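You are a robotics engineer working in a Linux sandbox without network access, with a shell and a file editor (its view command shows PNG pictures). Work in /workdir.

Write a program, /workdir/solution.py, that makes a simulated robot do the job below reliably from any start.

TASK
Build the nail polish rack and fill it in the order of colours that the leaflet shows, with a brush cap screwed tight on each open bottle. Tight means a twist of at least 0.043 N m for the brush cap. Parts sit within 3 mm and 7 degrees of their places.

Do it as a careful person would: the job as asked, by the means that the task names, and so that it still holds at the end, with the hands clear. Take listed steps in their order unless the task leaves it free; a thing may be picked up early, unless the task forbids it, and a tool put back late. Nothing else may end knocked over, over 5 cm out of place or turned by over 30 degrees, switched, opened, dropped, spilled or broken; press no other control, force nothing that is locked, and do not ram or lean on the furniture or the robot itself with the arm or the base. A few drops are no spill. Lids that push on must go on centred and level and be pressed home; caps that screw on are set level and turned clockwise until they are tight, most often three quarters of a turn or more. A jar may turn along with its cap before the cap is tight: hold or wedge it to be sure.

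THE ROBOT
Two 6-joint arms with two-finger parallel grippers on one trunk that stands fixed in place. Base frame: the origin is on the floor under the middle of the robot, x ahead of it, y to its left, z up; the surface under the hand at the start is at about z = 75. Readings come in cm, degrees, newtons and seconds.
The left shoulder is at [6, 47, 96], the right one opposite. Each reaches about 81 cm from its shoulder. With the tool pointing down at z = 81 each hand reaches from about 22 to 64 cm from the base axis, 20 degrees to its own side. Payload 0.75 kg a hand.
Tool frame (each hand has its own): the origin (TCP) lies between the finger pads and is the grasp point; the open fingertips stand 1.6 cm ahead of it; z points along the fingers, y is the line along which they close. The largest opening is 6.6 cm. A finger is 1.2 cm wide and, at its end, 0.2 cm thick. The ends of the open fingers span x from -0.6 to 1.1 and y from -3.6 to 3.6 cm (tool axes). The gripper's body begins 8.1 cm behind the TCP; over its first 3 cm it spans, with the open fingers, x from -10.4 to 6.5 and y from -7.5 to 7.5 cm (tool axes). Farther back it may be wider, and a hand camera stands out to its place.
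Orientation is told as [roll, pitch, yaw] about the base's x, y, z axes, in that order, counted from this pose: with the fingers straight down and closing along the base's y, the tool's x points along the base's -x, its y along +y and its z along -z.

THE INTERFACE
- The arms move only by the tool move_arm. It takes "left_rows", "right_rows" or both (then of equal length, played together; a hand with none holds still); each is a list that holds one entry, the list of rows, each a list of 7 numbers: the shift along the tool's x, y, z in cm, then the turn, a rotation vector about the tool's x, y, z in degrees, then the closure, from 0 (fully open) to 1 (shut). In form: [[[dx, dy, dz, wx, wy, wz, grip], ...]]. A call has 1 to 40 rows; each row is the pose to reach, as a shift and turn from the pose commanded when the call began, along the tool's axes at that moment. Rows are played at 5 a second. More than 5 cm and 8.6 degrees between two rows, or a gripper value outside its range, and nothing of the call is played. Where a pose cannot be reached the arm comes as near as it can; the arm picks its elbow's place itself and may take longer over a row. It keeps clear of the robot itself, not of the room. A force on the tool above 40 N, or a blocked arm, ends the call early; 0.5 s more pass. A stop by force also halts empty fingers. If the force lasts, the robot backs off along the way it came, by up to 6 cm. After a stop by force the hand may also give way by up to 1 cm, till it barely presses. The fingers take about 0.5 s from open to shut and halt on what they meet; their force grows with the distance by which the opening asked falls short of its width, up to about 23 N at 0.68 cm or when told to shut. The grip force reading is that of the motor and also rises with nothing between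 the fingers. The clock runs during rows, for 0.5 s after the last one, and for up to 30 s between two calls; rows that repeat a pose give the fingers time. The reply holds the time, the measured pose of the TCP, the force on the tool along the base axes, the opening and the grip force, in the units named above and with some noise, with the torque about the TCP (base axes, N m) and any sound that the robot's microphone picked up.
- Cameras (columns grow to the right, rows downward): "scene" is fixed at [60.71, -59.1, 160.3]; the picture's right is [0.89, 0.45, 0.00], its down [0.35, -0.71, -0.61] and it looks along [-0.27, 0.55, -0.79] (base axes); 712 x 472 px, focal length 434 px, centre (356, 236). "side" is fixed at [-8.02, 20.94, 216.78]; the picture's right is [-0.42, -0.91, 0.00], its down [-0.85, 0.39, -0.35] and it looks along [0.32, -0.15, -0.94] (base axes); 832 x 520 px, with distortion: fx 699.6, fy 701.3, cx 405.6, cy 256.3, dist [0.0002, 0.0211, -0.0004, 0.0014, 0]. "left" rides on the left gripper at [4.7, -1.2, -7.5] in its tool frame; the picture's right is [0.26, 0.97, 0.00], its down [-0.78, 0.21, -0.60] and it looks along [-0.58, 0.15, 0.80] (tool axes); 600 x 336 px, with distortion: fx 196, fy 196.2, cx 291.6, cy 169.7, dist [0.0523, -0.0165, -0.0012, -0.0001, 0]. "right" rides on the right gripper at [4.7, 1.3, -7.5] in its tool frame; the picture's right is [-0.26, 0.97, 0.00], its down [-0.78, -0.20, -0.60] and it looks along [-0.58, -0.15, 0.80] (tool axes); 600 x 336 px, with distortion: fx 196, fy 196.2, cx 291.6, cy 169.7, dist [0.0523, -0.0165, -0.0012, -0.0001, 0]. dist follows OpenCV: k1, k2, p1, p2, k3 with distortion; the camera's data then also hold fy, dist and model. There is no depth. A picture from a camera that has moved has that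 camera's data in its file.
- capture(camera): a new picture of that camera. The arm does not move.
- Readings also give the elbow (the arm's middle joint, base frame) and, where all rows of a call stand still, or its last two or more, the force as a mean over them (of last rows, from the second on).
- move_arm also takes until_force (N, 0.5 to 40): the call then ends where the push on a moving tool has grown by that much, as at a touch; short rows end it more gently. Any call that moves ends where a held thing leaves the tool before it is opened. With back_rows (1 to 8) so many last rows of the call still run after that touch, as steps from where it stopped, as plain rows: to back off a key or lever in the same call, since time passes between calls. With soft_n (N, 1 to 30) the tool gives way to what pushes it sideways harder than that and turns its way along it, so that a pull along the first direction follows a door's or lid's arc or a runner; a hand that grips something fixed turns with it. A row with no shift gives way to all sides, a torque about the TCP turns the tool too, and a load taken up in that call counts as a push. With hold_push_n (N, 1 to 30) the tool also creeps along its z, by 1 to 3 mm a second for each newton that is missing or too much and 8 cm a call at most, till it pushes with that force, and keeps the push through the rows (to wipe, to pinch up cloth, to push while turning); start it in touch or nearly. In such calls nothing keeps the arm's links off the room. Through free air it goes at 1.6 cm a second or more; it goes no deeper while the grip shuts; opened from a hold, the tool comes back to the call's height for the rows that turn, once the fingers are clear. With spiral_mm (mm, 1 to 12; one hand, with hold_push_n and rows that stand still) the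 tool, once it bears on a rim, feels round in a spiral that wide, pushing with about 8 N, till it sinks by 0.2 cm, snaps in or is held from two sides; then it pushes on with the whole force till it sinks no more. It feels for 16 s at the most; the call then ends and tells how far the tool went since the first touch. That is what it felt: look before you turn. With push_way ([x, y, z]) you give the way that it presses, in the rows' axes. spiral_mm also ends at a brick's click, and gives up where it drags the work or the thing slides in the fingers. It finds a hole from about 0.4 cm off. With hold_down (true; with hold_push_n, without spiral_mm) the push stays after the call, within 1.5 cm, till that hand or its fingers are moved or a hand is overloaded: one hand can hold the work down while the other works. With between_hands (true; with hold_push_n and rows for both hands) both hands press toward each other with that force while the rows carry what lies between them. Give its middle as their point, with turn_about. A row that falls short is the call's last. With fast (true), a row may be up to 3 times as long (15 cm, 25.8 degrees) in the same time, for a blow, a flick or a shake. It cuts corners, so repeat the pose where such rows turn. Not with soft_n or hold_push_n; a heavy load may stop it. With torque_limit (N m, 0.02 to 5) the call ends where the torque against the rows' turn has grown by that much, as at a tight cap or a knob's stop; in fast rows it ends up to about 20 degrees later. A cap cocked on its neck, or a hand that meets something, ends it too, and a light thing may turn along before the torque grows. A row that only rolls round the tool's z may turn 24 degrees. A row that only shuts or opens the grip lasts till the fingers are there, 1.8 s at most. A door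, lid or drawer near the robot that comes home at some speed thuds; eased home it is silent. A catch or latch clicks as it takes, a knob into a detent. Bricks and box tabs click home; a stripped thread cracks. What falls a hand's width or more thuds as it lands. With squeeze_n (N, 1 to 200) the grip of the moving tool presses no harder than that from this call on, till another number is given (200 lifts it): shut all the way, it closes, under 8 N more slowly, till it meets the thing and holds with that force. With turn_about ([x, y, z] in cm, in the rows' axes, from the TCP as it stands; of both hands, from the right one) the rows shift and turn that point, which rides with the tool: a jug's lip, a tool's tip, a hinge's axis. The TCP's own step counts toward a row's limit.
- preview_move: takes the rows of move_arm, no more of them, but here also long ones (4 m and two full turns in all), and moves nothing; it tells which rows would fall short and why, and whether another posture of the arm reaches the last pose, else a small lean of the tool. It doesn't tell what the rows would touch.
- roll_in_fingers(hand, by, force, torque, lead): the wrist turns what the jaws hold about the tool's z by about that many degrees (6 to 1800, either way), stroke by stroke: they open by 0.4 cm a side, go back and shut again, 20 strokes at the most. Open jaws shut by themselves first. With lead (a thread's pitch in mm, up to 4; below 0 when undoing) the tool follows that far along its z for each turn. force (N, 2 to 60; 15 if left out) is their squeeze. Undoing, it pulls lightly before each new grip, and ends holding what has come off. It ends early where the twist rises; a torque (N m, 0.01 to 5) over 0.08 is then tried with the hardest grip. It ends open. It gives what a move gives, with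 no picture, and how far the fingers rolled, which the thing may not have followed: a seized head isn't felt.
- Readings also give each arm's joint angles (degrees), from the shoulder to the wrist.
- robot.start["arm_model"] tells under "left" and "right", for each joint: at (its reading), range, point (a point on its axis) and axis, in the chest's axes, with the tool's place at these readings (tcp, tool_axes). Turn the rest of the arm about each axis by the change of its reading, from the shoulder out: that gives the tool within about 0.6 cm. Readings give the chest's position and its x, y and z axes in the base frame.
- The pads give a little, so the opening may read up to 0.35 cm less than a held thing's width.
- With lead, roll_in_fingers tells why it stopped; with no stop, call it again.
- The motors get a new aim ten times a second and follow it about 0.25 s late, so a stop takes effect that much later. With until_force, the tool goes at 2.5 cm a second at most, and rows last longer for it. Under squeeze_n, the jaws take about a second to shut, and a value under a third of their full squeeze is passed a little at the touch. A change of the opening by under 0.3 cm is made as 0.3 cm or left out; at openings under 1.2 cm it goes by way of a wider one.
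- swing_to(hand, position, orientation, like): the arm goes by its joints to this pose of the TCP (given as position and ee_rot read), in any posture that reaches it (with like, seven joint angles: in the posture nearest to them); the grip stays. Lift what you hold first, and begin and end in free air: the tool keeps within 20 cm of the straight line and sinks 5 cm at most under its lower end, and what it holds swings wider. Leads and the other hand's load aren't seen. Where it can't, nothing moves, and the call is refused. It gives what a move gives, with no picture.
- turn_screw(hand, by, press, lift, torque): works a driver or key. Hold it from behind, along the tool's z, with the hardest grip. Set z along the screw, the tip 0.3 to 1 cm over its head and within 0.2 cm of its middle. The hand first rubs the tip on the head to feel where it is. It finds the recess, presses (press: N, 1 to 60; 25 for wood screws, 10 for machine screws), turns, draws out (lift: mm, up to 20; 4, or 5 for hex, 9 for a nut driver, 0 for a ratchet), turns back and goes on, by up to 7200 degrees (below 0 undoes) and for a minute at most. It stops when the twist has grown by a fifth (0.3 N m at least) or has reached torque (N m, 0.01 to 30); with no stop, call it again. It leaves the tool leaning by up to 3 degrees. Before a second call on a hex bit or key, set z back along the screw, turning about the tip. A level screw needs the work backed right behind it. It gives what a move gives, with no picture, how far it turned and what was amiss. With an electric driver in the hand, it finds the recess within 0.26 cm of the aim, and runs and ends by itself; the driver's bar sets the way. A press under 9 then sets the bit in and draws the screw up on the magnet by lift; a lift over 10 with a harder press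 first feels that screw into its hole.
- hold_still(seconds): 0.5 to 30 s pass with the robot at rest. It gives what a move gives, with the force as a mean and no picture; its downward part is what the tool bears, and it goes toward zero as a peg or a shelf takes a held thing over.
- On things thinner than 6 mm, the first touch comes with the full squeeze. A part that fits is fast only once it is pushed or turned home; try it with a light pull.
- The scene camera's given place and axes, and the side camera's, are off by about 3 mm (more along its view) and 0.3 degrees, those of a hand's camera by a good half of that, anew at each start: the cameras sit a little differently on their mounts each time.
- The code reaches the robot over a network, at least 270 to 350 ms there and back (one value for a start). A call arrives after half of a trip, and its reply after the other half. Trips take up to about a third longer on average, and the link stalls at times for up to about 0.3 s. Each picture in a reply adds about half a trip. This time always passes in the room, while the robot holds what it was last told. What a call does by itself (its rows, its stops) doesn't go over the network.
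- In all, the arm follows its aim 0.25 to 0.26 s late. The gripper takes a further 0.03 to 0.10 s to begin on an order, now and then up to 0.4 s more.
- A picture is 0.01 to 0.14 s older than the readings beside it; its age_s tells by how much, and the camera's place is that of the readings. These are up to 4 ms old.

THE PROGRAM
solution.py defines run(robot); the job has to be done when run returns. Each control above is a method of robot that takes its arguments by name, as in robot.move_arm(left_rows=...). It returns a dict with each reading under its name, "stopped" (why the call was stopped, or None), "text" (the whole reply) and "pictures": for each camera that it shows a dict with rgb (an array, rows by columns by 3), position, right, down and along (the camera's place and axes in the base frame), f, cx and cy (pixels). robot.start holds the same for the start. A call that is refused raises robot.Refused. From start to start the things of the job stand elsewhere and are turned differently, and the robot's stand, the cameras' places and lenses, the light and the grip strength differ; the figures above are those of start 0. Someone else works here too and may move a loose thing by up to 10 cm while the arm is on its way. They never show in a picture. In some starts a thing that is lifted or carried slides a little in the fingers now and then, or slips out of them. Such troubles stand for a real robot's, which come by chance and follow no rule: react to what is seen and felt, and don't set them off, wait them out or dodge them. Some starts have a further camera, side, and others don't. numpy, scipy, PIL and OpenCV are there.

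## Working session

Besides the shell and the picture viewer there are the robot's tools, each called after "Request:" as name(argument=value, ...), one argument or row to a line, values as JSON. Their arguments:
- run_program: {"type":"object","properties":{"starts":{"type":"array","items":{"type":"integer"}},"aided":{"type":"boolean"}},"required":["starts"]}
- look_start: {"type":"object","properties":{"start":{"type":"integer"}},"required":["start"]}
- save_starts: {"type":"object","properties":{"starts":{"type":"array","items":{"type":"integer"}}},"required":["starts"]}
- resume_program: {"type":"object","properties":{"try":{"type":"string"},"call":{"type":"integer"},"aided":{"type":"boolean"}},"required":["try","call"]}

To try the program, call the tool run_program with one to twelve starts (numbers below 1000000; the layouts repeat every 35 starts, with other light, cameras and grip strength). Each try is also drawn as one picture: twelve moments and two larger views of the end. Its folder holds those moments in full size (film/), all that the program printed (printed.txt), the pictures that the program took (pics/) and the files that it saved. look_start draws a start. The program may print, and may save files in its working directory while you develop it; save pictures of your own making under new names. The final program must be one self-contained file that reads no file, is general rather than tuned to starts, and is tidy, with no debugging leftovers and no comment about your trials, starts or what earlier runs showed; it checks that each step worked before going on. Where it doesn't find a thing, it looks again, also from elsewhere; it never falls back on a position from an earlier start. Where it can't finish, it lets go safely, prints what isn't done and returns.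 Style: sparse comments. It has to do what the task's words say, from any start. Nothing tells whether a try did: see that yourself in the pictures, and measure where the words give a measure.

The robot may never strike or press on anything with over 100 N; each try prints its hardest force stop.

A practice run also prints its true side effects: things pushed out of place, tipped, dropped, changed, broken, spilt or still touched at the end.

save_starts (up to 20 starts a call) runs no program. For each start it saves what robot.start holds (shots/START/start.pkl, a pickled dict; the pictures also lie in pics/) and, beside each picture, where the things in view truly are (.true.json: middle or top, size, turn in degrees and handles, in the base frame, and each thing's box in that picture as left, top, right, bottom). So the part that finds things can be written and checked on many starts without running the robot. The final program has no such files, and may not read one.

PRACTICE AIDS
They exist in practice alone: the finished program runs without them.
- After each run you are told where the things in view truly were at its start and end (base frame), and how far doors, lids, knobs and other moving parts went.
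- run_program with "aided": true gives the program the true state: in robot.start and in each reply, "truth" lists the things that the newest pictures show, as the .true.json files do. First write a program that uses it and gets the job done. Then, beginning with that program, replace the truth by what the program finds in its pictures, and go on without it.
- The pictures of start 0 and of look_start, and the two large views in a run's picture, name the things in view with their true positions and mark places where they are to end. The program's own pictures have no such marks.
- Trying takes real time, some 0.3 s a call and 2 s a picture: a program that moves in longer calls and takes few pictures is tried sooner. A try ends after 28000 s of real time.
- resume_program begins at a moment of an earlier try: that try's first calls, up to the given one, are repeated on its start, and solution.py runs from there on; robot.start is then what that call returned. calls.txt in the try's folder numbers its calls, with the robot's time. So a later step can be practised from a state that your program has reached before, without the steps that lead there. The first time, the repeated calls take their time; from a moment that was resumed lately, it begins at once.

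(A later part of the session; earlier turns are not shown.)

```bash
cd /workdir && wc -l parts/*.py
```

```text
   190 parts/a_math.py
   176 parts/b_shapes.py
    58 parts/c_gripper.py
   143 parts/d_filter.py
    56 parts/d_palette.py
   257 parts/e_vision.py
   244 parts/f_arm.py
   234 parts/g_world.py
    70 parts/h_find.py
   149 parts/h_small.py
    58 parts/h_space.py
   232 parts/i_plan.py
   136 parts/j_handle.py
   206 parts/k_survey.py
    91 parts/l_site.py
   102 parts/m_screw.py
   157 parts/n_job.py
  2559 total
```

```bash
cd /workdir && cat parts/a_math.py parts/b_shapes.py parts/c_gripper.py
```

```text
"""Builds the nail polish rack, fills it as the leaflet shows and screws the brush caps on.

Lengths are in cm and angles in degrees. Poses are 4 x 4 matrices.
"""
import copy
import functools
import itertools

import cv2
import numpy as np
from scipy.ndimage import gaussian_filter
from scipy.optimize import linear_sum_assignment
from scipy.spatial.transform import Rotation

cv2.setNumThreads(1)

EX, EY, UP = np.eye(3)
RAD = np.pi / 180
FINGERS_DOWN = np.diag([-1.0, 1.0, -1.0])


class Failed(Exception):
    """A step did not work out."""


class Lost(Failed):
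    """A thing is not where it was thought to be."""

    def __init__(self, thing, how='is not where it was'):
        super().__init__(f'the {thing} {how}')
        self.thing, self.near = thing, thing.middle


# ---------------------------------------------------------------- poses

def unit(v):
    return v / (np.linalg.norm(v, axis=-1, keepdims=True) + 1e-12)


def norm(v):
    return float(np.linalg.norm(v))


def dots(a, b):
    return np.einsum('...i,...i->...', a, b)


def cross(a, b):
    a, b = np.asarray(a), np.asarray(b)
    return a[..., [1, 2, 0]] * b[..., [2, 0, 1]] - a[..., [2, 0, 1]] * b[..., [1, 2, 0]]


def angle(a, b):
    return float(np.arccos(np.clip(unit(a) @ unit(b), -1, 1)) / RAD)


def wrap(a, period=360):
    return (a + period / 2) % period - period / 2


def turn(v):
    return cv2.Rodrigues(np.asarray(v, float) * RAD)[0]


def turn_of(R):
    return cv2.Rodrigues(np.ascontiguousarray(R))[0].ravel() / RAD


def rx(a):
    return turn([a, 0, 0])


def ry(a):
    return turn([0, a, 0])


def rz(a):
    return turn([0, 0, a])


def pose(R=None, p=(0, 0, 0)):
    T = np.eye(4)
    if R is not None:
        T[:3, :3] = R
    T[:3, 3] = p
    return T


def shift(*p):
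    return pose(None, p if len(p) == 3 else p[0])


def flat(x, y, z, yaw):
    return pose(rz(yaw), (x, y, z))


def yaw_of(T):
    return float(np.arctan2(T[1, 0], T[0, 0]) / RAD)


def inv(T):
    return pose(T[:3, :3].T, -T[:3, :3].T @ T[:3, 3])


def apply(T, points):
    return np.asarray(points) @ T[:3, :3].T + T[:3, 3]


def twist(x):
    return pose(turn(x[3:]), x[:3])


def untwist(T):
    return np.r_[T[:3, 3], turn_of(T[:3, :3])]


def gap(A, B):
    """Distance and angle between two poses."""
    d = untwist(inv(A) @ B)
    return norm(d[:3]), norm(d[3:])


def between(A, B, share):
    return A @ twist(share * untwist(inv(A) @ B))


def adjoint(T):
    A = np.zeros((6, 6))
    A[:3, :3] = A[3:, 3:] = T[:3, :3]
    A[:3, 3:] = cross(T[:3, 3], T[:3, :3].T).T * RAD
    return A


def frame(z, x):
    """Rotation with its z axis along z and its x axis as near to x as can be."""
    z = unit(np.asarray(z, float))
    y = unit(cross(z, x))
    return np.array([cross(y, z), y, z]).T


def heading(a):
    return np.array([np.cos(a * RAD), np.sin(a * RAD), 0.0])


# ---------------------------------------------------------------- arm kinematics

UPPER_ARM, FOREARM, HAND, BEND = 30.585, 30.0, 19.97, 11.227
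SHOULDER = {'left': np.array([6.0, 47, 96]), 'right': np.array([6.0, -47, 96])}
JOINT_LOW = np.array([-170, -95, BEND + 18, -130, 10, -168])
JOINT_HIGH = np.array([170, 66, 165, 130, 121, 168])


def links(q):
    """Tool pose, joint axes and points on these axes, all from the shoulder."""
    A = rz(q[0])
    F = A @ ry(q[1] + q[2])
    rolled = F @ rz(q[3])
    R = rolled @ ry(q[4]) @ rz(q[5])
    elbow = UPPER_ARM * (A @ ry(q[1] + BEND))[:, 2]
    wrist = elbow + FOREARM * F[:, 2]
    axes = np.array([UP, A[:, 1], A[:, 1], F[:, 2], rolled[:, 1], R[:, 2]])
    return pose(R, wrist + HAND * R[:, 2]), axes, np.array([0 * UP, 0 * UP, elbow, wrist, wrist, wrist])


def forward(q):
    return links(q)[0]


def inverse(T):
    w = T[:3, 3] - HAND * T[:3, 2]
    c = (w @ w - UPPER_ARM ** 2 - FOREARM ** 2) / (2 * UPPER_ARM * FOREARM)
    if abs(c) > 1:
        return None
    bend = np.arccos(c)
    lean = np.arctan2(np.hypot(w[0], w[1]), w[2]) - np.arctan2(FOREARM * np.sin(bend), UPPER_ARM + FOREARM * c)
    waist = np.arctan2(w[1], w[0])
    M = (rz(waist / RAD) @ ry((lean + bend) / RAD)).T @ T[:3, :3]
    q = [waist, lean - BEND * RAD, bend + BEND * RAD, np.arctan2(M[1, 2], M[0, 2]),
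         np.arccos(min(1.0, max(-1.0, M[2, 2]))), np.arctan2(M[2, 1], -M[2, 0])]
    return np.array(q) / RAD


def weight_torques(q):
    """Rough torque (N m) that the arm's own weight puts on each joint."""
    T, axes, points = links(q)
    elbow, wrist = points[2], points[3]
    centres = np.array([0.7 * elbow, (elbow + wrist) / 2, wrist + 9 * T[:3, 2]])
    masses = np.array([[0, 0, 0], [0.8, 0.75, 0.9], [0, 0.75, 0.9], [0, 0, 0.9], [0, 0, 0.9], [0, 0, 0]])
    levers = (masses[:, :, None] * (centres - points[:, None])).sum(1)
    return dots(cross(levers, -0.0981 * UP), axes)


# ---------------------------------------------------------------- shapes

TABLE, TRAY_TOP, TRAY_HALF = 75.0, 75.6, (15.0, 14.0)
SLOT_X, SLOT_Y, BASE_TOP = 8.2, (-3.85, 6.25), 0.75
ROW_PITCH, ROW_RISE, POCKET_PITCH = 4.7, 2.6, 4.8
SIDE_STEP, TAB_HALF, TAB_HEIGHT, SIDE_FOOT, TONGUE_HALF = 0.4, 0.8, 1.4, -3.4, 5.0
POCKET_DEPTH = 1.2
BODY_HALF, BODY_HEIGHT, BODY_CORNER = 1.35, 3.55, 0.35
NECK_RADIUS, BORE_RADIUS, NECK_TOP = 0.6, 0.35, 4.8
CAP_RADIUS, CAP_TOP_RADIUS, CAP_LENGTH, BRUSH_TIP, CAP_SEAT = 0.9, 0.78, 3.4, -2.4, 3.7
BRIGHTER, DARKER, EITHER = 1, -1, 2
ALL_ROUND, SQUARE = range(0, 360, 15), (0, 90, 180, 270)


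class Shape:
    """Solids (middle, half size, radius of the upright corners) and points along the edges that show."""

    def __init__(self, solids, edges, paints=()):
        self.solids, self.edges, self.paints = np.array(solids, float), np.vstack(edges), paints
        self.skin = np.vstack([skin_of(s) for s in self.solids])


def solid(x, y, z, corner=0.0):
    return [*np.mean([x, y, z], 1), *np.ptp([x, y, z], axis=1) / 2, corner]


def rod(radius, z, x=0.0, y=0.0):
    return solid((x - radius, x + radius), (y - radius, y + radius), z, radius)


def skin_of(s, step=0.7):
    """Points all over the surface of a solid."""
    step = max(step, s[3:6].max() / 10)
    grid = np.stack(np.meshgrid(*[np.linspace(-1, 1, 2 + int(2 * h / step)) for h in s[3:6]]), -1).reshape(-1, 3)
    points = grid[np.abs(grid).max(1) > 0.999] * s[3:6]
    core = np.clip(points[:, :2], s[6] - s[3:5], s[3:5] - s[6])
    out = points[:, :2] - core
    points[:, :2] = core + unit(out) * np.minimum(np.linalg.norm(out, axis=1, keepdims=True), s[6])
    return points + s[:3]


def edge(a, b, face, other, step, radius=0.0, crease=0, outline=EITHER, paint=0):
    """Points along an edge between two faces. crease and outline tell how the inner side compares
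    with the outer one when both faces show, or only one; paint is the kind of colour inside."""
    a, b = np.array(a, float), np.array(b, float)
    length = norm(b - a)
    trim = min(0.12, length / 4)
    count = max(1, round((length - 2 * trim) / step))
    share = (trim + (np.arange(count) + 0.5) / count * (length - 2 * trim)) / length
    rows = np.empty((count, 16))
    rows[:, :3] = a + share[:, None] * (b - a)
    rows[:, 3:] = [*unit(b - a), *face, *other, 0, crease, outline, paint]
    rows[:, 12] = np.interp(share, (0, 1), np.broadcast_to(radius, 2))
    return rows


def rim(x, y, z, step, facing=1, hole=False, **looks):
    """The four edges of a level rectangle."""
    corners = [(x[0], y[0], z), (x[1], y[0], z), (x[1], y[1], z), (x[0], y[1], z)]
    walls = np.array([-EY, EX, EY, -EX]) * (-1 if hole else 1)
    return np.vstack([edge(corners[i], corners[(i + 1) % 4], facing * UP, walls[i], step, **looks) for i in range(4)])


def uprights(x, y, z, step, **looks):
    return np.vstack([edge((x * i, y * j, z[0]), (x * i, y * j, z[1]), EX * i, EY * j, step, **looks)
                      for i in (-1, 1) for j in (-1, 1)])


def ring(radius, z, count, facing=1, hole=False, **looks):
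    rows = []
    for a in np.arange(count) * 360 / count:
        out, along = heading(a), heading(a + 90) * 0.01
        at = out * radius + z * UP
        rows.append(edge(at - along, at + along, facing * UP, -out if hole else out, 1, **looks))
    return np.vstack(rows)


def hole(x, y, z, step):
    return rim(x, y, z, step, hole=True, crease=BRIGHTER, outline=BRIGHTER)


def both(h):
    return -h, h


def base_shape():
    x, y = both(10), both(8.8)
    slots = [hole((s - 0.33, s + 0.33), SLOT_Y, BASE_TOP, 0.35) for s in both(SLOT_X)]
    return Shape([solid(x, y, both(BASE_TOP))],
                 slots + [rim(x, y, BASE_TOP, 0.6, crease=BRIGHTER), rim(x, y, -BASE_TOP, 0.9, -1, outline=DARKER)])


def tray_shape(fittings):
    x, y = both(TRAY_HALF[0]), both(TRAY_HALF[1])
    return Shape([solid(x, y, (-0.6, 0)), *fittings],
                 [rim(x, y, 0, 0.7, outline=DARKER), rim(x, y, -0.6, 0.7, -1, outline=DARKER)])


def tier_shape():
    x, y = both(9.4), both(2.1)
    pockets = [hole((c - 1.4, c + 1.4), both(1.4), 0.8, 0.35) for c in (-POCKET_PITCH, 0, POCKET_PITCH)]
    holes = [hole((c - 0.35, c + 0.35), both(0.85), 0.8, 0.3) for c in both(SLOT_X)]
    return Shape([solid(x, y, both(0.8))],
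                 pockets + holes + [rim(x, y, 0.8, 0.5, crease=BRIGHTER), rim(x, y, -0.8, 0.9, -1)])


def side_shape():
    x, end = both(0.3), 1.5 * ROW_PITCH
    solids = [solid(x, both(TONGUE_HALF), (-4.4, SIDE_FOOT))]
    path = [(-TONGUE_HALF, -4.4), (-TONGUE_HALF, SIDE_FOOT), (-end, SIDE_FOOT)]
    for row in (-1, 0, 1):
        y, z = row * ROW_PITCH, SIDE_STEP + row * ROW_RISE
        solids += [solid(x, (y - ROW_PITCH / 2, y + ROW_PITCH / 2), (SIDE_FOOT, z)),
                   solid(x, (y - TAB_HALF, y + TAB_HALF), (z, z + TAB_HEIGHT))]
        path += [(y - ROW_PITCH / 2, z), (y - TAB_HALF, z), (y - TAB_HALF, z + TAB_HEIGHT),
                 (y + TAB_HALF, z + TAB_HEIGHT), (y + TAB_HALF, z), (y + ROW_PITCH / 2, z)]
    path += [(end, SIDE_FOOT), (TONGUE_HALF, SIDE_FOOT), (TONGUE_HALF, -4.4)]
    edges = []
    for a, b in zip(path, path[1:] + path[:1]):
        out = unit(np.array([0, a[1] - b[1], b[0] - a[0]]))
        edges += [edge((0.3 * s, *a), (0.3 * s, *b), out, s * EX, 0.35, crease=EITHER) for s in (-1, 1)]
    return Shape(solids, edges)


def cap_parts(z):
    top, looks = z + CAP_LENGTH, dict(outline=DARKER, paint=2)
    wall = uprights(0, 0, (z, top), 0.16, radius=(CAP_RADIUS, CAP_TOP_RADIUS), **looks)
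    return [rod(CAP_RADIUS, (z, top))], [wall, ring(CAP_TOP_RADIUS, top, 18, **looks), ring(CAP_RADIUS, z, 18, -1, **looks)]


def cap_shape():
    solids, edges = cap_parts(0)
    brush = uprights(0, 0, (BRUSH_TIP, BRUSH_TIP + 1), 0.13, radius=(0.12, 0.18), outline=DARKER)
    return Shape(solids + [rod(0.17, (BRUSH_TIP, 0))], edges + [brush], (2, 0))


def bottle_shape(capped):
    core = BODY_HALF - BODY_CORNER
    solids = [solid(both(BODY_HALF), both(BODY_HALF), (0, BODY_HEIGHT), BODY_CORNER)]
    edges = [uprights(core, core, (0.25, BODY_HEIGHT - 0.2), 0.2, radius=BODY_CORNER, paint=1)]
    for (z, r, facing), a in itertools.product(((0.2, 0.2, -1), (BODY_HEIGHT - 0.12, 0.12, 1)), SQUARE):
        middle, along = heading(a) * (BODY_HALF - r) + z * UP, heading(a + 90) * core
        edges.append(edge(middle - along, middle + along, facing * UP, heading(a), 0.2, radius=r, paint=1))
    if capped:
        more, others = cap_parts(CAP_SEAT)
        return Shape(solids + more, edges + others, (1, 2))
    edges += [ring(BORE_RADIUS, NECK_TOP, 12, hole=True, crease=BRIGHTER, outline=BRIGHTER), ring(NECK_RADIUS, NECK_TOP, 16),
              uprights(0, 0, (BODY_HEIGHT + 0.25, NECK_TOP), 0.2, radius=NECK_RADIUS)]
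    return Shape(solids + [rod(NECK_RADIUS, (BODY_HEIGHT, NECK_TOP))], edges, (1, 0))


def leaflet_shape():
    x, y = both(21), (0, 30)
    return Shape([solid(x, y, (-13, -0.1))], [rim(x, y, 0, 0.8, crease=EITHER), rim(*MAP, 0, 0.3, crease=DARKER)])


def dryer_shape():
    x, y, corner = 9.5, 10.7, 4.5
    edges = [uprights(x - corner, y - corner, (1.5, 6.5), 0.5, radius=corner)]
    for a, (half, other) in zip(SQUARE, ((x, y), (y, x)) * 2):
        for z, radius, facing in ((1.2, 1.2, -1), (6.2, 2.8, 1)):
            middle, along = heading(a) * (half - radius) + z * UP, heading(a + 90) * (other - corner)
            edges.append(edge(middle - along, middle + along, facing * UP, heading(a), 0.5, radius=radius))
    return Shape([solid(both(x), both(y), (0, 7.4), corner), solid(both(x - 0.9), both(y - 0.9), (7.4, 9.3), corner)], edges)


MAP, MAP_MIDDLE, MAP_PITCH = ((6.5, 14.15), (1.6, 8.35)), np.array([10.32, 5.4, 0]), np.array([1.83, 1.8, 0])
BASE, TIER, SIDE, CAP = base_shape(), tier_shape(), side_shape(), cap_shape()
LEAFLET, DRYER = leaflet_shape(), dryer_shape()
BOTTLE = {capped: bottle_shape(capped) for capped in (False, True)}
HOLDERS = [(x, -11.4) for x in both(7.6)]
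STANDS = [(11.45, y, 2.7) for y in (-10.5, -3.5, 3.5, 10.5)]
TRAY = {'left': tray_shape([solid((x - 5.8, x + 5.8), (y + 0.35 * s, y + s), (0, 1.1)) for x, y in HOLDERS for s in (-1, 1)]),
        'right': tray_shape([rod(1.25, (0, z), x, y) for x, y, z in STANDS])}


# ---------------------------------------------------------------- gripper

OPEN, TIP, PAD_X = 6.6, 1.65, 0.3
# Cross-sections of a finger: z, its two x limits, and how far its inner and outer face stand off the gap.
FINGER = np.array([[TIP, -0.2, 0.85, 0.0, 0.2], [-1.5, -1.25, 1.5, 0.2, 1.45], [-3.4, -1.9, 1.9, 0.35, 2.3],
                   [-4.6, -2.3, 2.6, 0.4, 2.7], [-6.5, -2.6, 2.7, 0.4, 3.0]])
FINGER_LINES = np.array([[[0.85, 0.03, TIP], [1.48, 1.43, -1.5]], [[-0.17, 0.01, TIP], [-1.22, 0.28, -1.5]]])
HAND_SOLIDS = np.array([solid(both(2.6), both(7.5), (-9.6, -6.5)), solid((3.4, 6.4), both(2.6), (-10.5, -6.4)),
                        solid((-10.5, -2.6), both(2.7), (-13.2, -8.1)), solid(both(3.4), both(3.8), (-15, -9.6)),
                        solid(both(3.0), both(3.0), (-23, -15))])
HAND_SKIN = np.vstack([skin_of(s, 1.7) for s in HAND_SOLIDS])


def finger_section(z):
    return np.array([np.interp(-z, -FINGER[:, 0], FINGER[:, k]) for k in range(1, 5)])


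def finger_skin():
    points = []
    for z in (TIP, 1.3, 0.9, 0.4, -0.2, -0.8, -1.5, -2.1, -2.7, -3.4, -4, -4.6, -5.5, -6.5):
        x0, x1, y0, y1 = finger_section(z)
        xs = np.linspace(x0, x1, 2 + int((x1 - x0) / 0.9))
        points += [(x, y, z) for x in xs for y in (y0, y1)]
        points += [(x, (y0 + y1) / 2, z) for x in (x0, x1) if y1 - y0 > 1]
    return np.array(points)


FINGER_SKIN = finger_skin()


def both_fingers(points, width):
    one = points + EY * width / 2
    return np.vstack([one, one * (1, -1, 1)])


def gripper_skin(width):
    return np.vstack([both_fingers(FINGER_SKIN, width), HAND_SKIN])


def gripper_solids(width):
    solids = list(HAND_SOLIDS)
    cuts = (TIP, 0.7, -0.4, -1.6, -3.0, -6.5)
    for front, back in zip(cuts, cuts[1:]):
        x0, x1, _, y = finger_section(back)
        solids += [solid((x0, x1), (s * width / 2, s * (width / 2 + y)), (back, front)) for s in (-1, 1)]
    return np.array(solids)


def finger_edges():
    """The outlines by which a hand's camera finds its own open fingers."""
    edges = []
    for s in (-1, 1):
        outer, inner = (FINGER_LINES + EY * OPEN / 2) * (1, s, 1)
        edges += [edge(a, b, out, out, 0.12, outline=DARKER)
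                  for a, b, out in ((*outer, s * EY), (*inner, -s * EY - EX), (outer[0], inner[0], UP))]
    return np.vstack(edges)
```

```bash
cd /workdir && cat parts/d_filter.py parts/f_arm.py
```

```text
# ---------------------------------------------------------------- what is known, and how well

class Filter:
    """One Kalman filter over the errors of the arms, the cameras and the poses of all things."""

    SIZE = 260

    def __init__(self):
        self.x = np.zeros(self.SIZE)
        self.P = np.zeros((self.SIZE, self.SIZE))
        self.used = 0

    def block(self, spread):
        part = slice(self.used, self.used + len(spread))
        self.used = part.stop
        self.restart(part, np.diag(np.square(spread)))
        return part

    def restart(self, part, covariance):
        self.x[part] = self.P[part] = self.P[:, part] = 0
        self.P[part, part] = covariance

    def fade(self, part, keep, spread):
        self.x[part] *= keep
        self.P[part] *= keep
        self.P[:, part] *= keep
        self.P[part, part] += np.diag(np.square(spread)) * (1 - keep ** 2)

    def own(self, part, T):
        """How a frame at T moves in the world with its six errors."""
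        J = np.zeros((6, self.SIZE))
        J[:, part] = adjoint(T)
        return J


def spread_about(T, axes, spread):
    """Covariance of the pose T in its own frame, from spreads along and about other axes."""
    A = adjoint(pose(T[:3, :3].T @ axes))
    return A @ np.diag(np.square(spread)) @ A.T


class Thing:
    """A rigid thing. It lies in the world, or rides on a holder: a hand or the rack's base."""

    def __init__(self, known, kind, shape, T, spread, colour=None):
        self.known, self.kind, self.shape, self.colour = known, kind, shape, colour
        self.part = known.block(np.ones(6))
        self.holder, self.anchor = None, T
        self.place, self.identified = None, kind != 'bottle'
        self.put(T, spread)

    def __str__(self):
        return f'{self.colour} {self.kind}' if self.colour else self.kind

    def likeness(self, shares, paint):
        return 0.5 + 0.5 * verdicts(self.colour)[paint[:, None], tone_cell(shares)]

    @property
    def local(self):
        return self.anchor @ twist(self.known.x[self.part])

    @property
    def T(self):
        return self.local if self.holder is None else self.holder.T @ self.local

    @property
    def at(self):
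        return self.T[:3, 3]

    @property
    def middle(self):
        return apply(self.T, self.shape.solids[0, :3])

    def jacobian(self):
        J = self.known.own(self.part, self.T)
        return J if self.holder is None else J + self.holder.jacobian()

    def put(self, T, spread, holder=None):
        """Start anew from the pose T; it and its spread are told in the holder's axes."""
        self.holder, self.anchor = holder, T
        self.known.restart(self.part, spread_about(T, np.eye(3), spread))

    def doubt(self, spread):
        self.known.P[self.part, self.part] += spread_about(self.local, np.eye(3), spread)

    def hand_over(self, holder):
        """Change the holder and keep what is known of the pose."""
        known, T = self.known, self.T
        B = adjoint(inv(T)) @ (self.jacobian() - (0 if holder is None else holder.jacobian()))
        known.P[self.part] = B @ known.P
        known.P[:, self.part] = known.P @ B.T
        known.x[self.part] = 0
        self.holder, self.anchor = holder, T if holder is None else inv(holder.T) @ T

    def spread_from(self, other, point):
        """How unsure a point of this thing is, as seen from another frame."""
        B = adjoint(inv(self.T @ shift(point))) @ (self.jacobian() - other.jacobian())
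        return np.sqrt(np.maximum(np.diag(B @ self.known.P @ B.T), 0))


class Solids:
    """Many solids in the world, to measure distances and to block rays."""

    def __init__(self, placed):
        placed = [(T, s) for T, s in placed if len(s)]
        self.R = np.concatenate([np.broadcast_to(T[:3, :3], (len(s), 3, 3)) for T, s in placed])
        self.middle = np.vstack([apply(T, s[:, :3]) for T, s in placed])
        self.half = np.vstack([s[:, 3:6] for _, s in placed])
        self.corner = np.concatenate([s[:, 6] for _, s in placed])
        extent = (np.abs(self.R) * self.half[:, None]).sum(2)
        self.low, self.high = self.middle - extent, self.middle + extent

    def near(self, low, high):
        return np.flatnonzero(((self.low < high) & (self.high > low)).all(1))

    def distance(self, points, most=2.0):
        """Signed distance of each point from the nearest solid, counted up to most."""
        k = self.near(points.min(0) - most, points.max(0) + most)
        found = np.full(len(points), float(most))
        k_at, p_at = np.nonzero(((points > self.low[k, None] - most) & (points < self.high[k, None] + most)).all(2))
        if len(p_at):
            k = k[k_at]
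            d = np.abs(np.einsum('ni,nij->nj', points[p_at] - self.middle[k], self.R[k])) - self.half[k]
            x, y = d[:, 0] + self.corner[k], d[:, 1] + self.corner[k]
            side = np.hypot(np.maximum(x, 0), np.maximum(y, 0)) + np.minimum(np.maximum(x, y), 0) - self.corner[k]
            d = np.hypot(np.maximum(side, 0), np.maximum(d[:, 2], 0)) + np.minimum(np.maximum(side, d[:, 2]), 0)
            np.minimum.at(found, p_at, d)
        return found

    def hide(self, eye, points, spare=0.15):
        """Which points cannot be seen from the eye."""
        k = self.near(np.minimum(points.min(0), eye), np.maximum(points.max(0), eye))
        half = self.half[k] - 0.05 - 0.3 * self.corner[k, None] * (1, 1, 0)
        start = np.einsum('ki,kij->kj', eye - self.middle[k], self.R[k])
        outside = (np.abs(start) > half).any(1)
        k, half, start = k[outside], half[outside, None], start[outside, None]
        ray = points - eye
        step = 1 / (ray @ self.R[k] + 1e-9)
        a, b = (-half - start) * step, (half - start) * step
        enter, leave = np.minimum(a, b).max(2), np.maximum(a, b).min(2)
        return ((enter < leave) & (leave > 0) & (enter < 1 - spare / np.linalg.norm(ray, axis=1))).any(0)


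# ---------------------------------------------------------------- arms

# Spreads of an arm's errors: its mount, its joints' zeros, their give under weight, and the tool on the wrist.
ARM_SPREAD = [0.5, 0.5, 0.5, 0.5, 0.5, 0.5, 1.5, 1.8, 1.8, 1.8, 1.8, 1.0,
              0, 0.12, 0.15, 0.5, 0.5, 0, 0.3, 0.3, 0.3, 1.8, 1.8, 1.8]
WANDER = np.array([0.05, 0.05, 0.05, 0.15, 0.15, 0.15])
NOT_WORTH_TURNING = np.array([0.04, 0.05, 0.07, 0.14, 0.1, 0.25])
GIVE = np.array([1.33, 0.216, 0.252, 5.5, 1.55, 5.5])  # degrees for each N m


class Play:
    """The band in which friction lets each joint rest off its command. Its width is learnt on the way."""

    SCATTER = np.array([0.1, 0.12, 0.15, 0.16, 0.15, 0.22])

    def __init__(self):
        self.scale = np.ones(6)
        self.P = np.tile(np.diag([1.0, 0.2 ** 2]), (6, 1, 1))

    def band(self, q):
        load = weight_torques(q)
        half = np.array([0.15, 0.05, 0.1, 0.1, 0.17, 0.15]) + np.array([0, 0.17, 0.07, 0, 0, 0]) * np.abs(load)
        return np.array([0, 0.17, 0.1, 2.0, 0.8, 0]) * load, half * self.scale

    def command(self, q, sense):
        middle, half = self.band(q)
        return q - middle + sense * half

    def loosen(self, way):
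        self.P[:, 0, 0] += min(way, 60) * 0.05 ** 2
        self.P[:, 1, 1] = np.minimum(self.P[:, 1, 1] + way * 0.006 ** 2, 0.2 ** 2)

    def learn(self, q, command, sense):
        """The command, corrected by where the joints that were driven have come to rest."""
        H = np.c_[np.ones(6), -sense * self.band(q)[1] / self.scale] * np.abs(sense)[:, None]
        PH = np.einsum('jab,jb->ja', self.P, H)
        gain = PH / (dots(H, PH) + self.SCATTER ** 2)[:, None]
        step = gain * (self.command(q, sense) - command)[:, None]
        self.P -= gain[:, :, None] * PH[:, None]
        self.scale = np.clip(self.scale + step[:, 1], 0.5, 1.8)
        return command + step[:, 0]


class Stance:
    """One reading of an arm."""

    def __init__(self, arm, T, joints):
        T = shift(-SHOULDER[arm.name]) @ T
        exact = inverse(T)
        self.q = exact if exact is not None and np.abs(exact - joints).max() < 1.5 else joints
        self.rest = inv(forward(self.q)) @ T
        self.load = weight_torques(self.q)


class Arm:
    def __init__(self, robot, known, name):
        self.robot, self.known, self.name = robot, known, name
        self.part = known.block(ARM_SPREAD)
        self.wander_part = known.block(WANDER)
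        self.eye_part = known.block([0.17, 0.17, 0.2, 0.2, 0.2, 0.2])
        self.stance = self.held = self.view = self.other = self.white = None
        self.read(robot.start)
        self.eye = inv(self.reading) @ View(robot.start['pictures'][name]).given
        self.play, self.command, self.sense = Play(), self.q.copy(), np.zeros(6)
        self.grip = self.held_width = 0.0

    def read(self, reply):
        def value(key):
            return reply[f'{self.name}_{key}']
        side = -1 if self.name == 'left' else 1
        self.joints = np.array(value('joint angles'))[[0, 1, 3, 4, 5, 6]] * (side, 1, 1, side, 1, side)
        self.width = value('grip_width')
        roll, pitch, yaw = value('ee_rot')
        self.observe(pose(rz(yaw) @ ry(pitch) @ rx(roll) @ FINGERS_DOWN, value('position')))
        return reply

    def observe(self, reading):
        if self.stance:
            far, turned = gap(self.reading, reading)
            self.known.fade(self.wander_part, np.exp(-far / 25 - turned / 60 - 0.002), WANDER)
        self.reading, self.stance = reading, Stance(self, reading, self.joints)

    @property
    def q(self):
        return self.stance.q

    @property
    def T(self):
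        return self.pose_at(self.stance)

    @property
    def mount(self):
        return shift(SHOULDER[self.name]) @ twist(self.known.x[self.part][:6])

    def true_joints(self, q, load):
        errors = self.known.x[self.part]
        return q + errors[6:12] + errors[12:18] * load

    def tool(self, now=True):
        return twist(self.known.x[self.part][18:] + self.known.x[self.wander_part] * now)

    def pose_at(self, stance):
        return self.mount @ forward(self.true_joints(stance.q, stance.load)) @ stance.rest @ self.tool(stance is self.stance)

    def pose_of(self, q):
        return self.mount @ forward(self.true_joints(q, weight_torques(q))) @ self.tool()

    def jacobian(self, stance=None):
        stance = stance or self.stance
        T, mount = self.pose_at(stance), self.mount
        _, axes, points = links(self.true_joints(stance.q, stance.load))
        axes = axes @ mount[:3, :3].T
        joints = np.hstack([cross(apply(mount, points), axes) * RAD, axes]).T
        J = self.known.own(self.wander_part, T) * (stance is self.stance)
        J[:, self.part] = np.hstack([adjoint(mount), joints, joints * stance.load, adjoint(T)])
        return J

    def solve(self, T, exact=True):
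        """Joint readings at which the tool truly stands at T, or None."""
        true = inverse(inv(self.mount) @ T @ inv(self.tool()))
        if true is None:
            return None
        q = true - self.known.x[self.part][6:12]
        if exact:
            q = q - self.known.x[self.part][12:18] * weight_torques(q)
        return q

    def look(self):
        self.view = View(self.robot.capture(camera=self.name)['pictures'][self.name], self)
        return self.view

    def send(self, commands, grips=None, **options):
        """Play joint commands as rows."""
        rows, back = [], inv(forward(self.command))
        for k, command in enumerate(commands):
            self.grip = self.grip if grips is None else float(grips[min(k, len(grips) - 1)])
            rows.append([*map(float, untwist(back @ forward(command))), self.grip])
        reply = self.robot.move_arm(**{f'{self.name}_rows': [rows]}, **options)
        self.read(reply)
        self.other.read(reply)
        self.command = np.array(commands[-1])
        if reply['stopped']:
            self.command = self.play.command(self.q, 0)
            self.play.P[:, 0, 0] = 1
        if self.held and self.width < self.held_width - 0.35:
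            thing, self.held = self.held, None
            thing.hand_over(None)
            raise Lost(thing, 'has slipped out of the fingers')
        return reply

    def commands_for(self, path, bias=0.0):
        """Commands that make up for friction along a path of joint angles, in steps that a row allows."""
        commands, at, self.sense = [self.command], self.q, np.zeros(6)
        ahead = np.array([*path[2:], path[-1], path[-1]])[:len(path)]
        bias = np.broadcast_to(bias, (len(path), 6))
        for q, soon, extra in zip([at, *path], [ahead[0], *ahead], [bias[0], *bias]):
            turning = np.abs(soon - at) > NOT_WORTH_TURNING
            self.sense = np.where(turning, np.sign(soon - at), self.sense)
            at = np.where((q - at) * self.sense > 0, q, at)
            lead = 0.8 if len(commands) == 1 else 1
            last, command = commands[-1], self.play.command(at, lead * self.sense) + extra
            far, turned = gap(forward(last), forward(command))
            count = int(max(far / 4.6, turned / 7.9, np.abs(command - last).max() / 14)) + 1
            commands += [last + (command - last) * (k + 1) / count for k in range(count)]
        return commands[1:]

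    def follow(self, path, free=True, bias=0.0, **options):
        start = self.reading
        commands = self.commands_for(path, bias)
        for k in range(0, len(commands), 40):
            reply = self.send(commands[k:k + 40], **options)
            if reply['stopped']:
                return reply
        far, turned = gap(start, self.reading)
        self.play.loosen(far + turned / 3)
        if free:
            self.command = self.play.learn(self.q, self.command, self.sense)
        return reply

    def sweep(self, stops, speed=1.0):
        """Go through these joint angles, easing in and out."""
        stops = np.array([self.q, *stops])
        rows = [0.0]
        for a, b in zip(stops, stops[1:]):
            poses = [forward(a + (b - a) * s) for s in np.linspace(0, 1, 5)]
            rows.append(rows[-1] + 1e-3 + 4 * max(max(np.divide(gap(A, B), (4.2, 7.4))) for A, B in zip(poses, poses[1:])))
        count = int(rows[-1] / speed) + 3
        pace = np.minimum(1, np.minimum(np.arange(1, count + 1) / 2.0, np.arange(count, 0, -1) ** 1.5 / 5.0))
        along = np.cumsum(pace) / pace.sum() * rows[-1]
        return self.follow(np.array([np.interp(along, rows, stops[:, j]) for j in range(6)]).T)

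    def path_to(self, T, shares):
        start = self.T
        path = [self.solve(between(start, T, s)) for s in shares]
        if any(q is None for q in path):
            raise Failed('a pose is out of reach')
        return path

    def line(self, T, step=1.0, **options):
        """Go straight to T."""
        far, turned = gap(self.T, T)
        count = int(max(far / step, turned / (3 * step))) + 2
        return self.follow(self.path_to(T, 1 - (1 - np.arange(1, count + 1) / count) ** 1.6), **options)

    def press(self, T, point, force, sway=0.0, twirl=0.0):
        """Go to T and bear down on a point, in such a way that the soft joints do not push it aside.
        Meanwhile these joints can sway the point (cm) and twirl the tool about the upright (degrees)."""
        _, axes, points = links(self.q)
        moves = cross(axes, point - apply(self.mount, points))
        bias = -GIVE * moves[:, 2] * force / 100
        if not sway:
            return self.line(T, 0.3, free=False, bias=bias)
        soft = GIVE > 1
        J = np.hstack([moves * RAD, axes * (0.03, 0.03, 0.1)]).T * soft
        time = np.arange(1, 17)
        size = np.sin(np.minimum(time / 15, 1) * np.pi) ** 0.5
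        wanted = np.zeros((16, 6))
        wanted[:, 0], wanted[:, 1], wanted[:, 5] = sway * np.cos(time), sway * np.sin(time), 0.1 * twirl * np.sin(1.45 * time)
        bias = bias + size[:, None] * wanted @ J @ np.linalg.inv(J.T @ J + 0.05 ** 2 * np.eye(6))
        return self.follow(self.path_to(T, np.minimum(time / 13, 1)), False, bias)

    def miss(self, T, point=(0, 0, 0)):
        """How far a point of the tool is from where it would be with the tool at T (world axes)."""
        return apply(self.T, point) - apply(T, point)

    def trim(self, T, within=0.1, point=(0, 0, 0), tries=4, weights=(1, 1, 0.5)):
        for _ in range(tries):
            if norm(self.miss(T, point) * weights) < within and gap(self.T, T)[1] < 0.7:
                break
            self.line(T, 0.3)

    def open_to(self, width, **options):
        return self.send([self.command] * 2, [float(np.clip(1 - width / OPEN, 0, 1))], **options)

    def shut_on(self, width, squeeze=200):
        """Close gently on something of this width. True if it is there."""
        self.send([self.command] * 5, [1 - (self.width + width) / 2 / OPEN, 1 - width / OPEN, 1], squeeze_n=squeeze)
        self.held_width = self.width
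        return abs(self.width + 0.1 - width) < 0.3

    def release(self, opening):
        self.send([self.command] * 4, 1 - np.linspace(self.width, opening, 3) / OPEN, squeeze_n=200)
```

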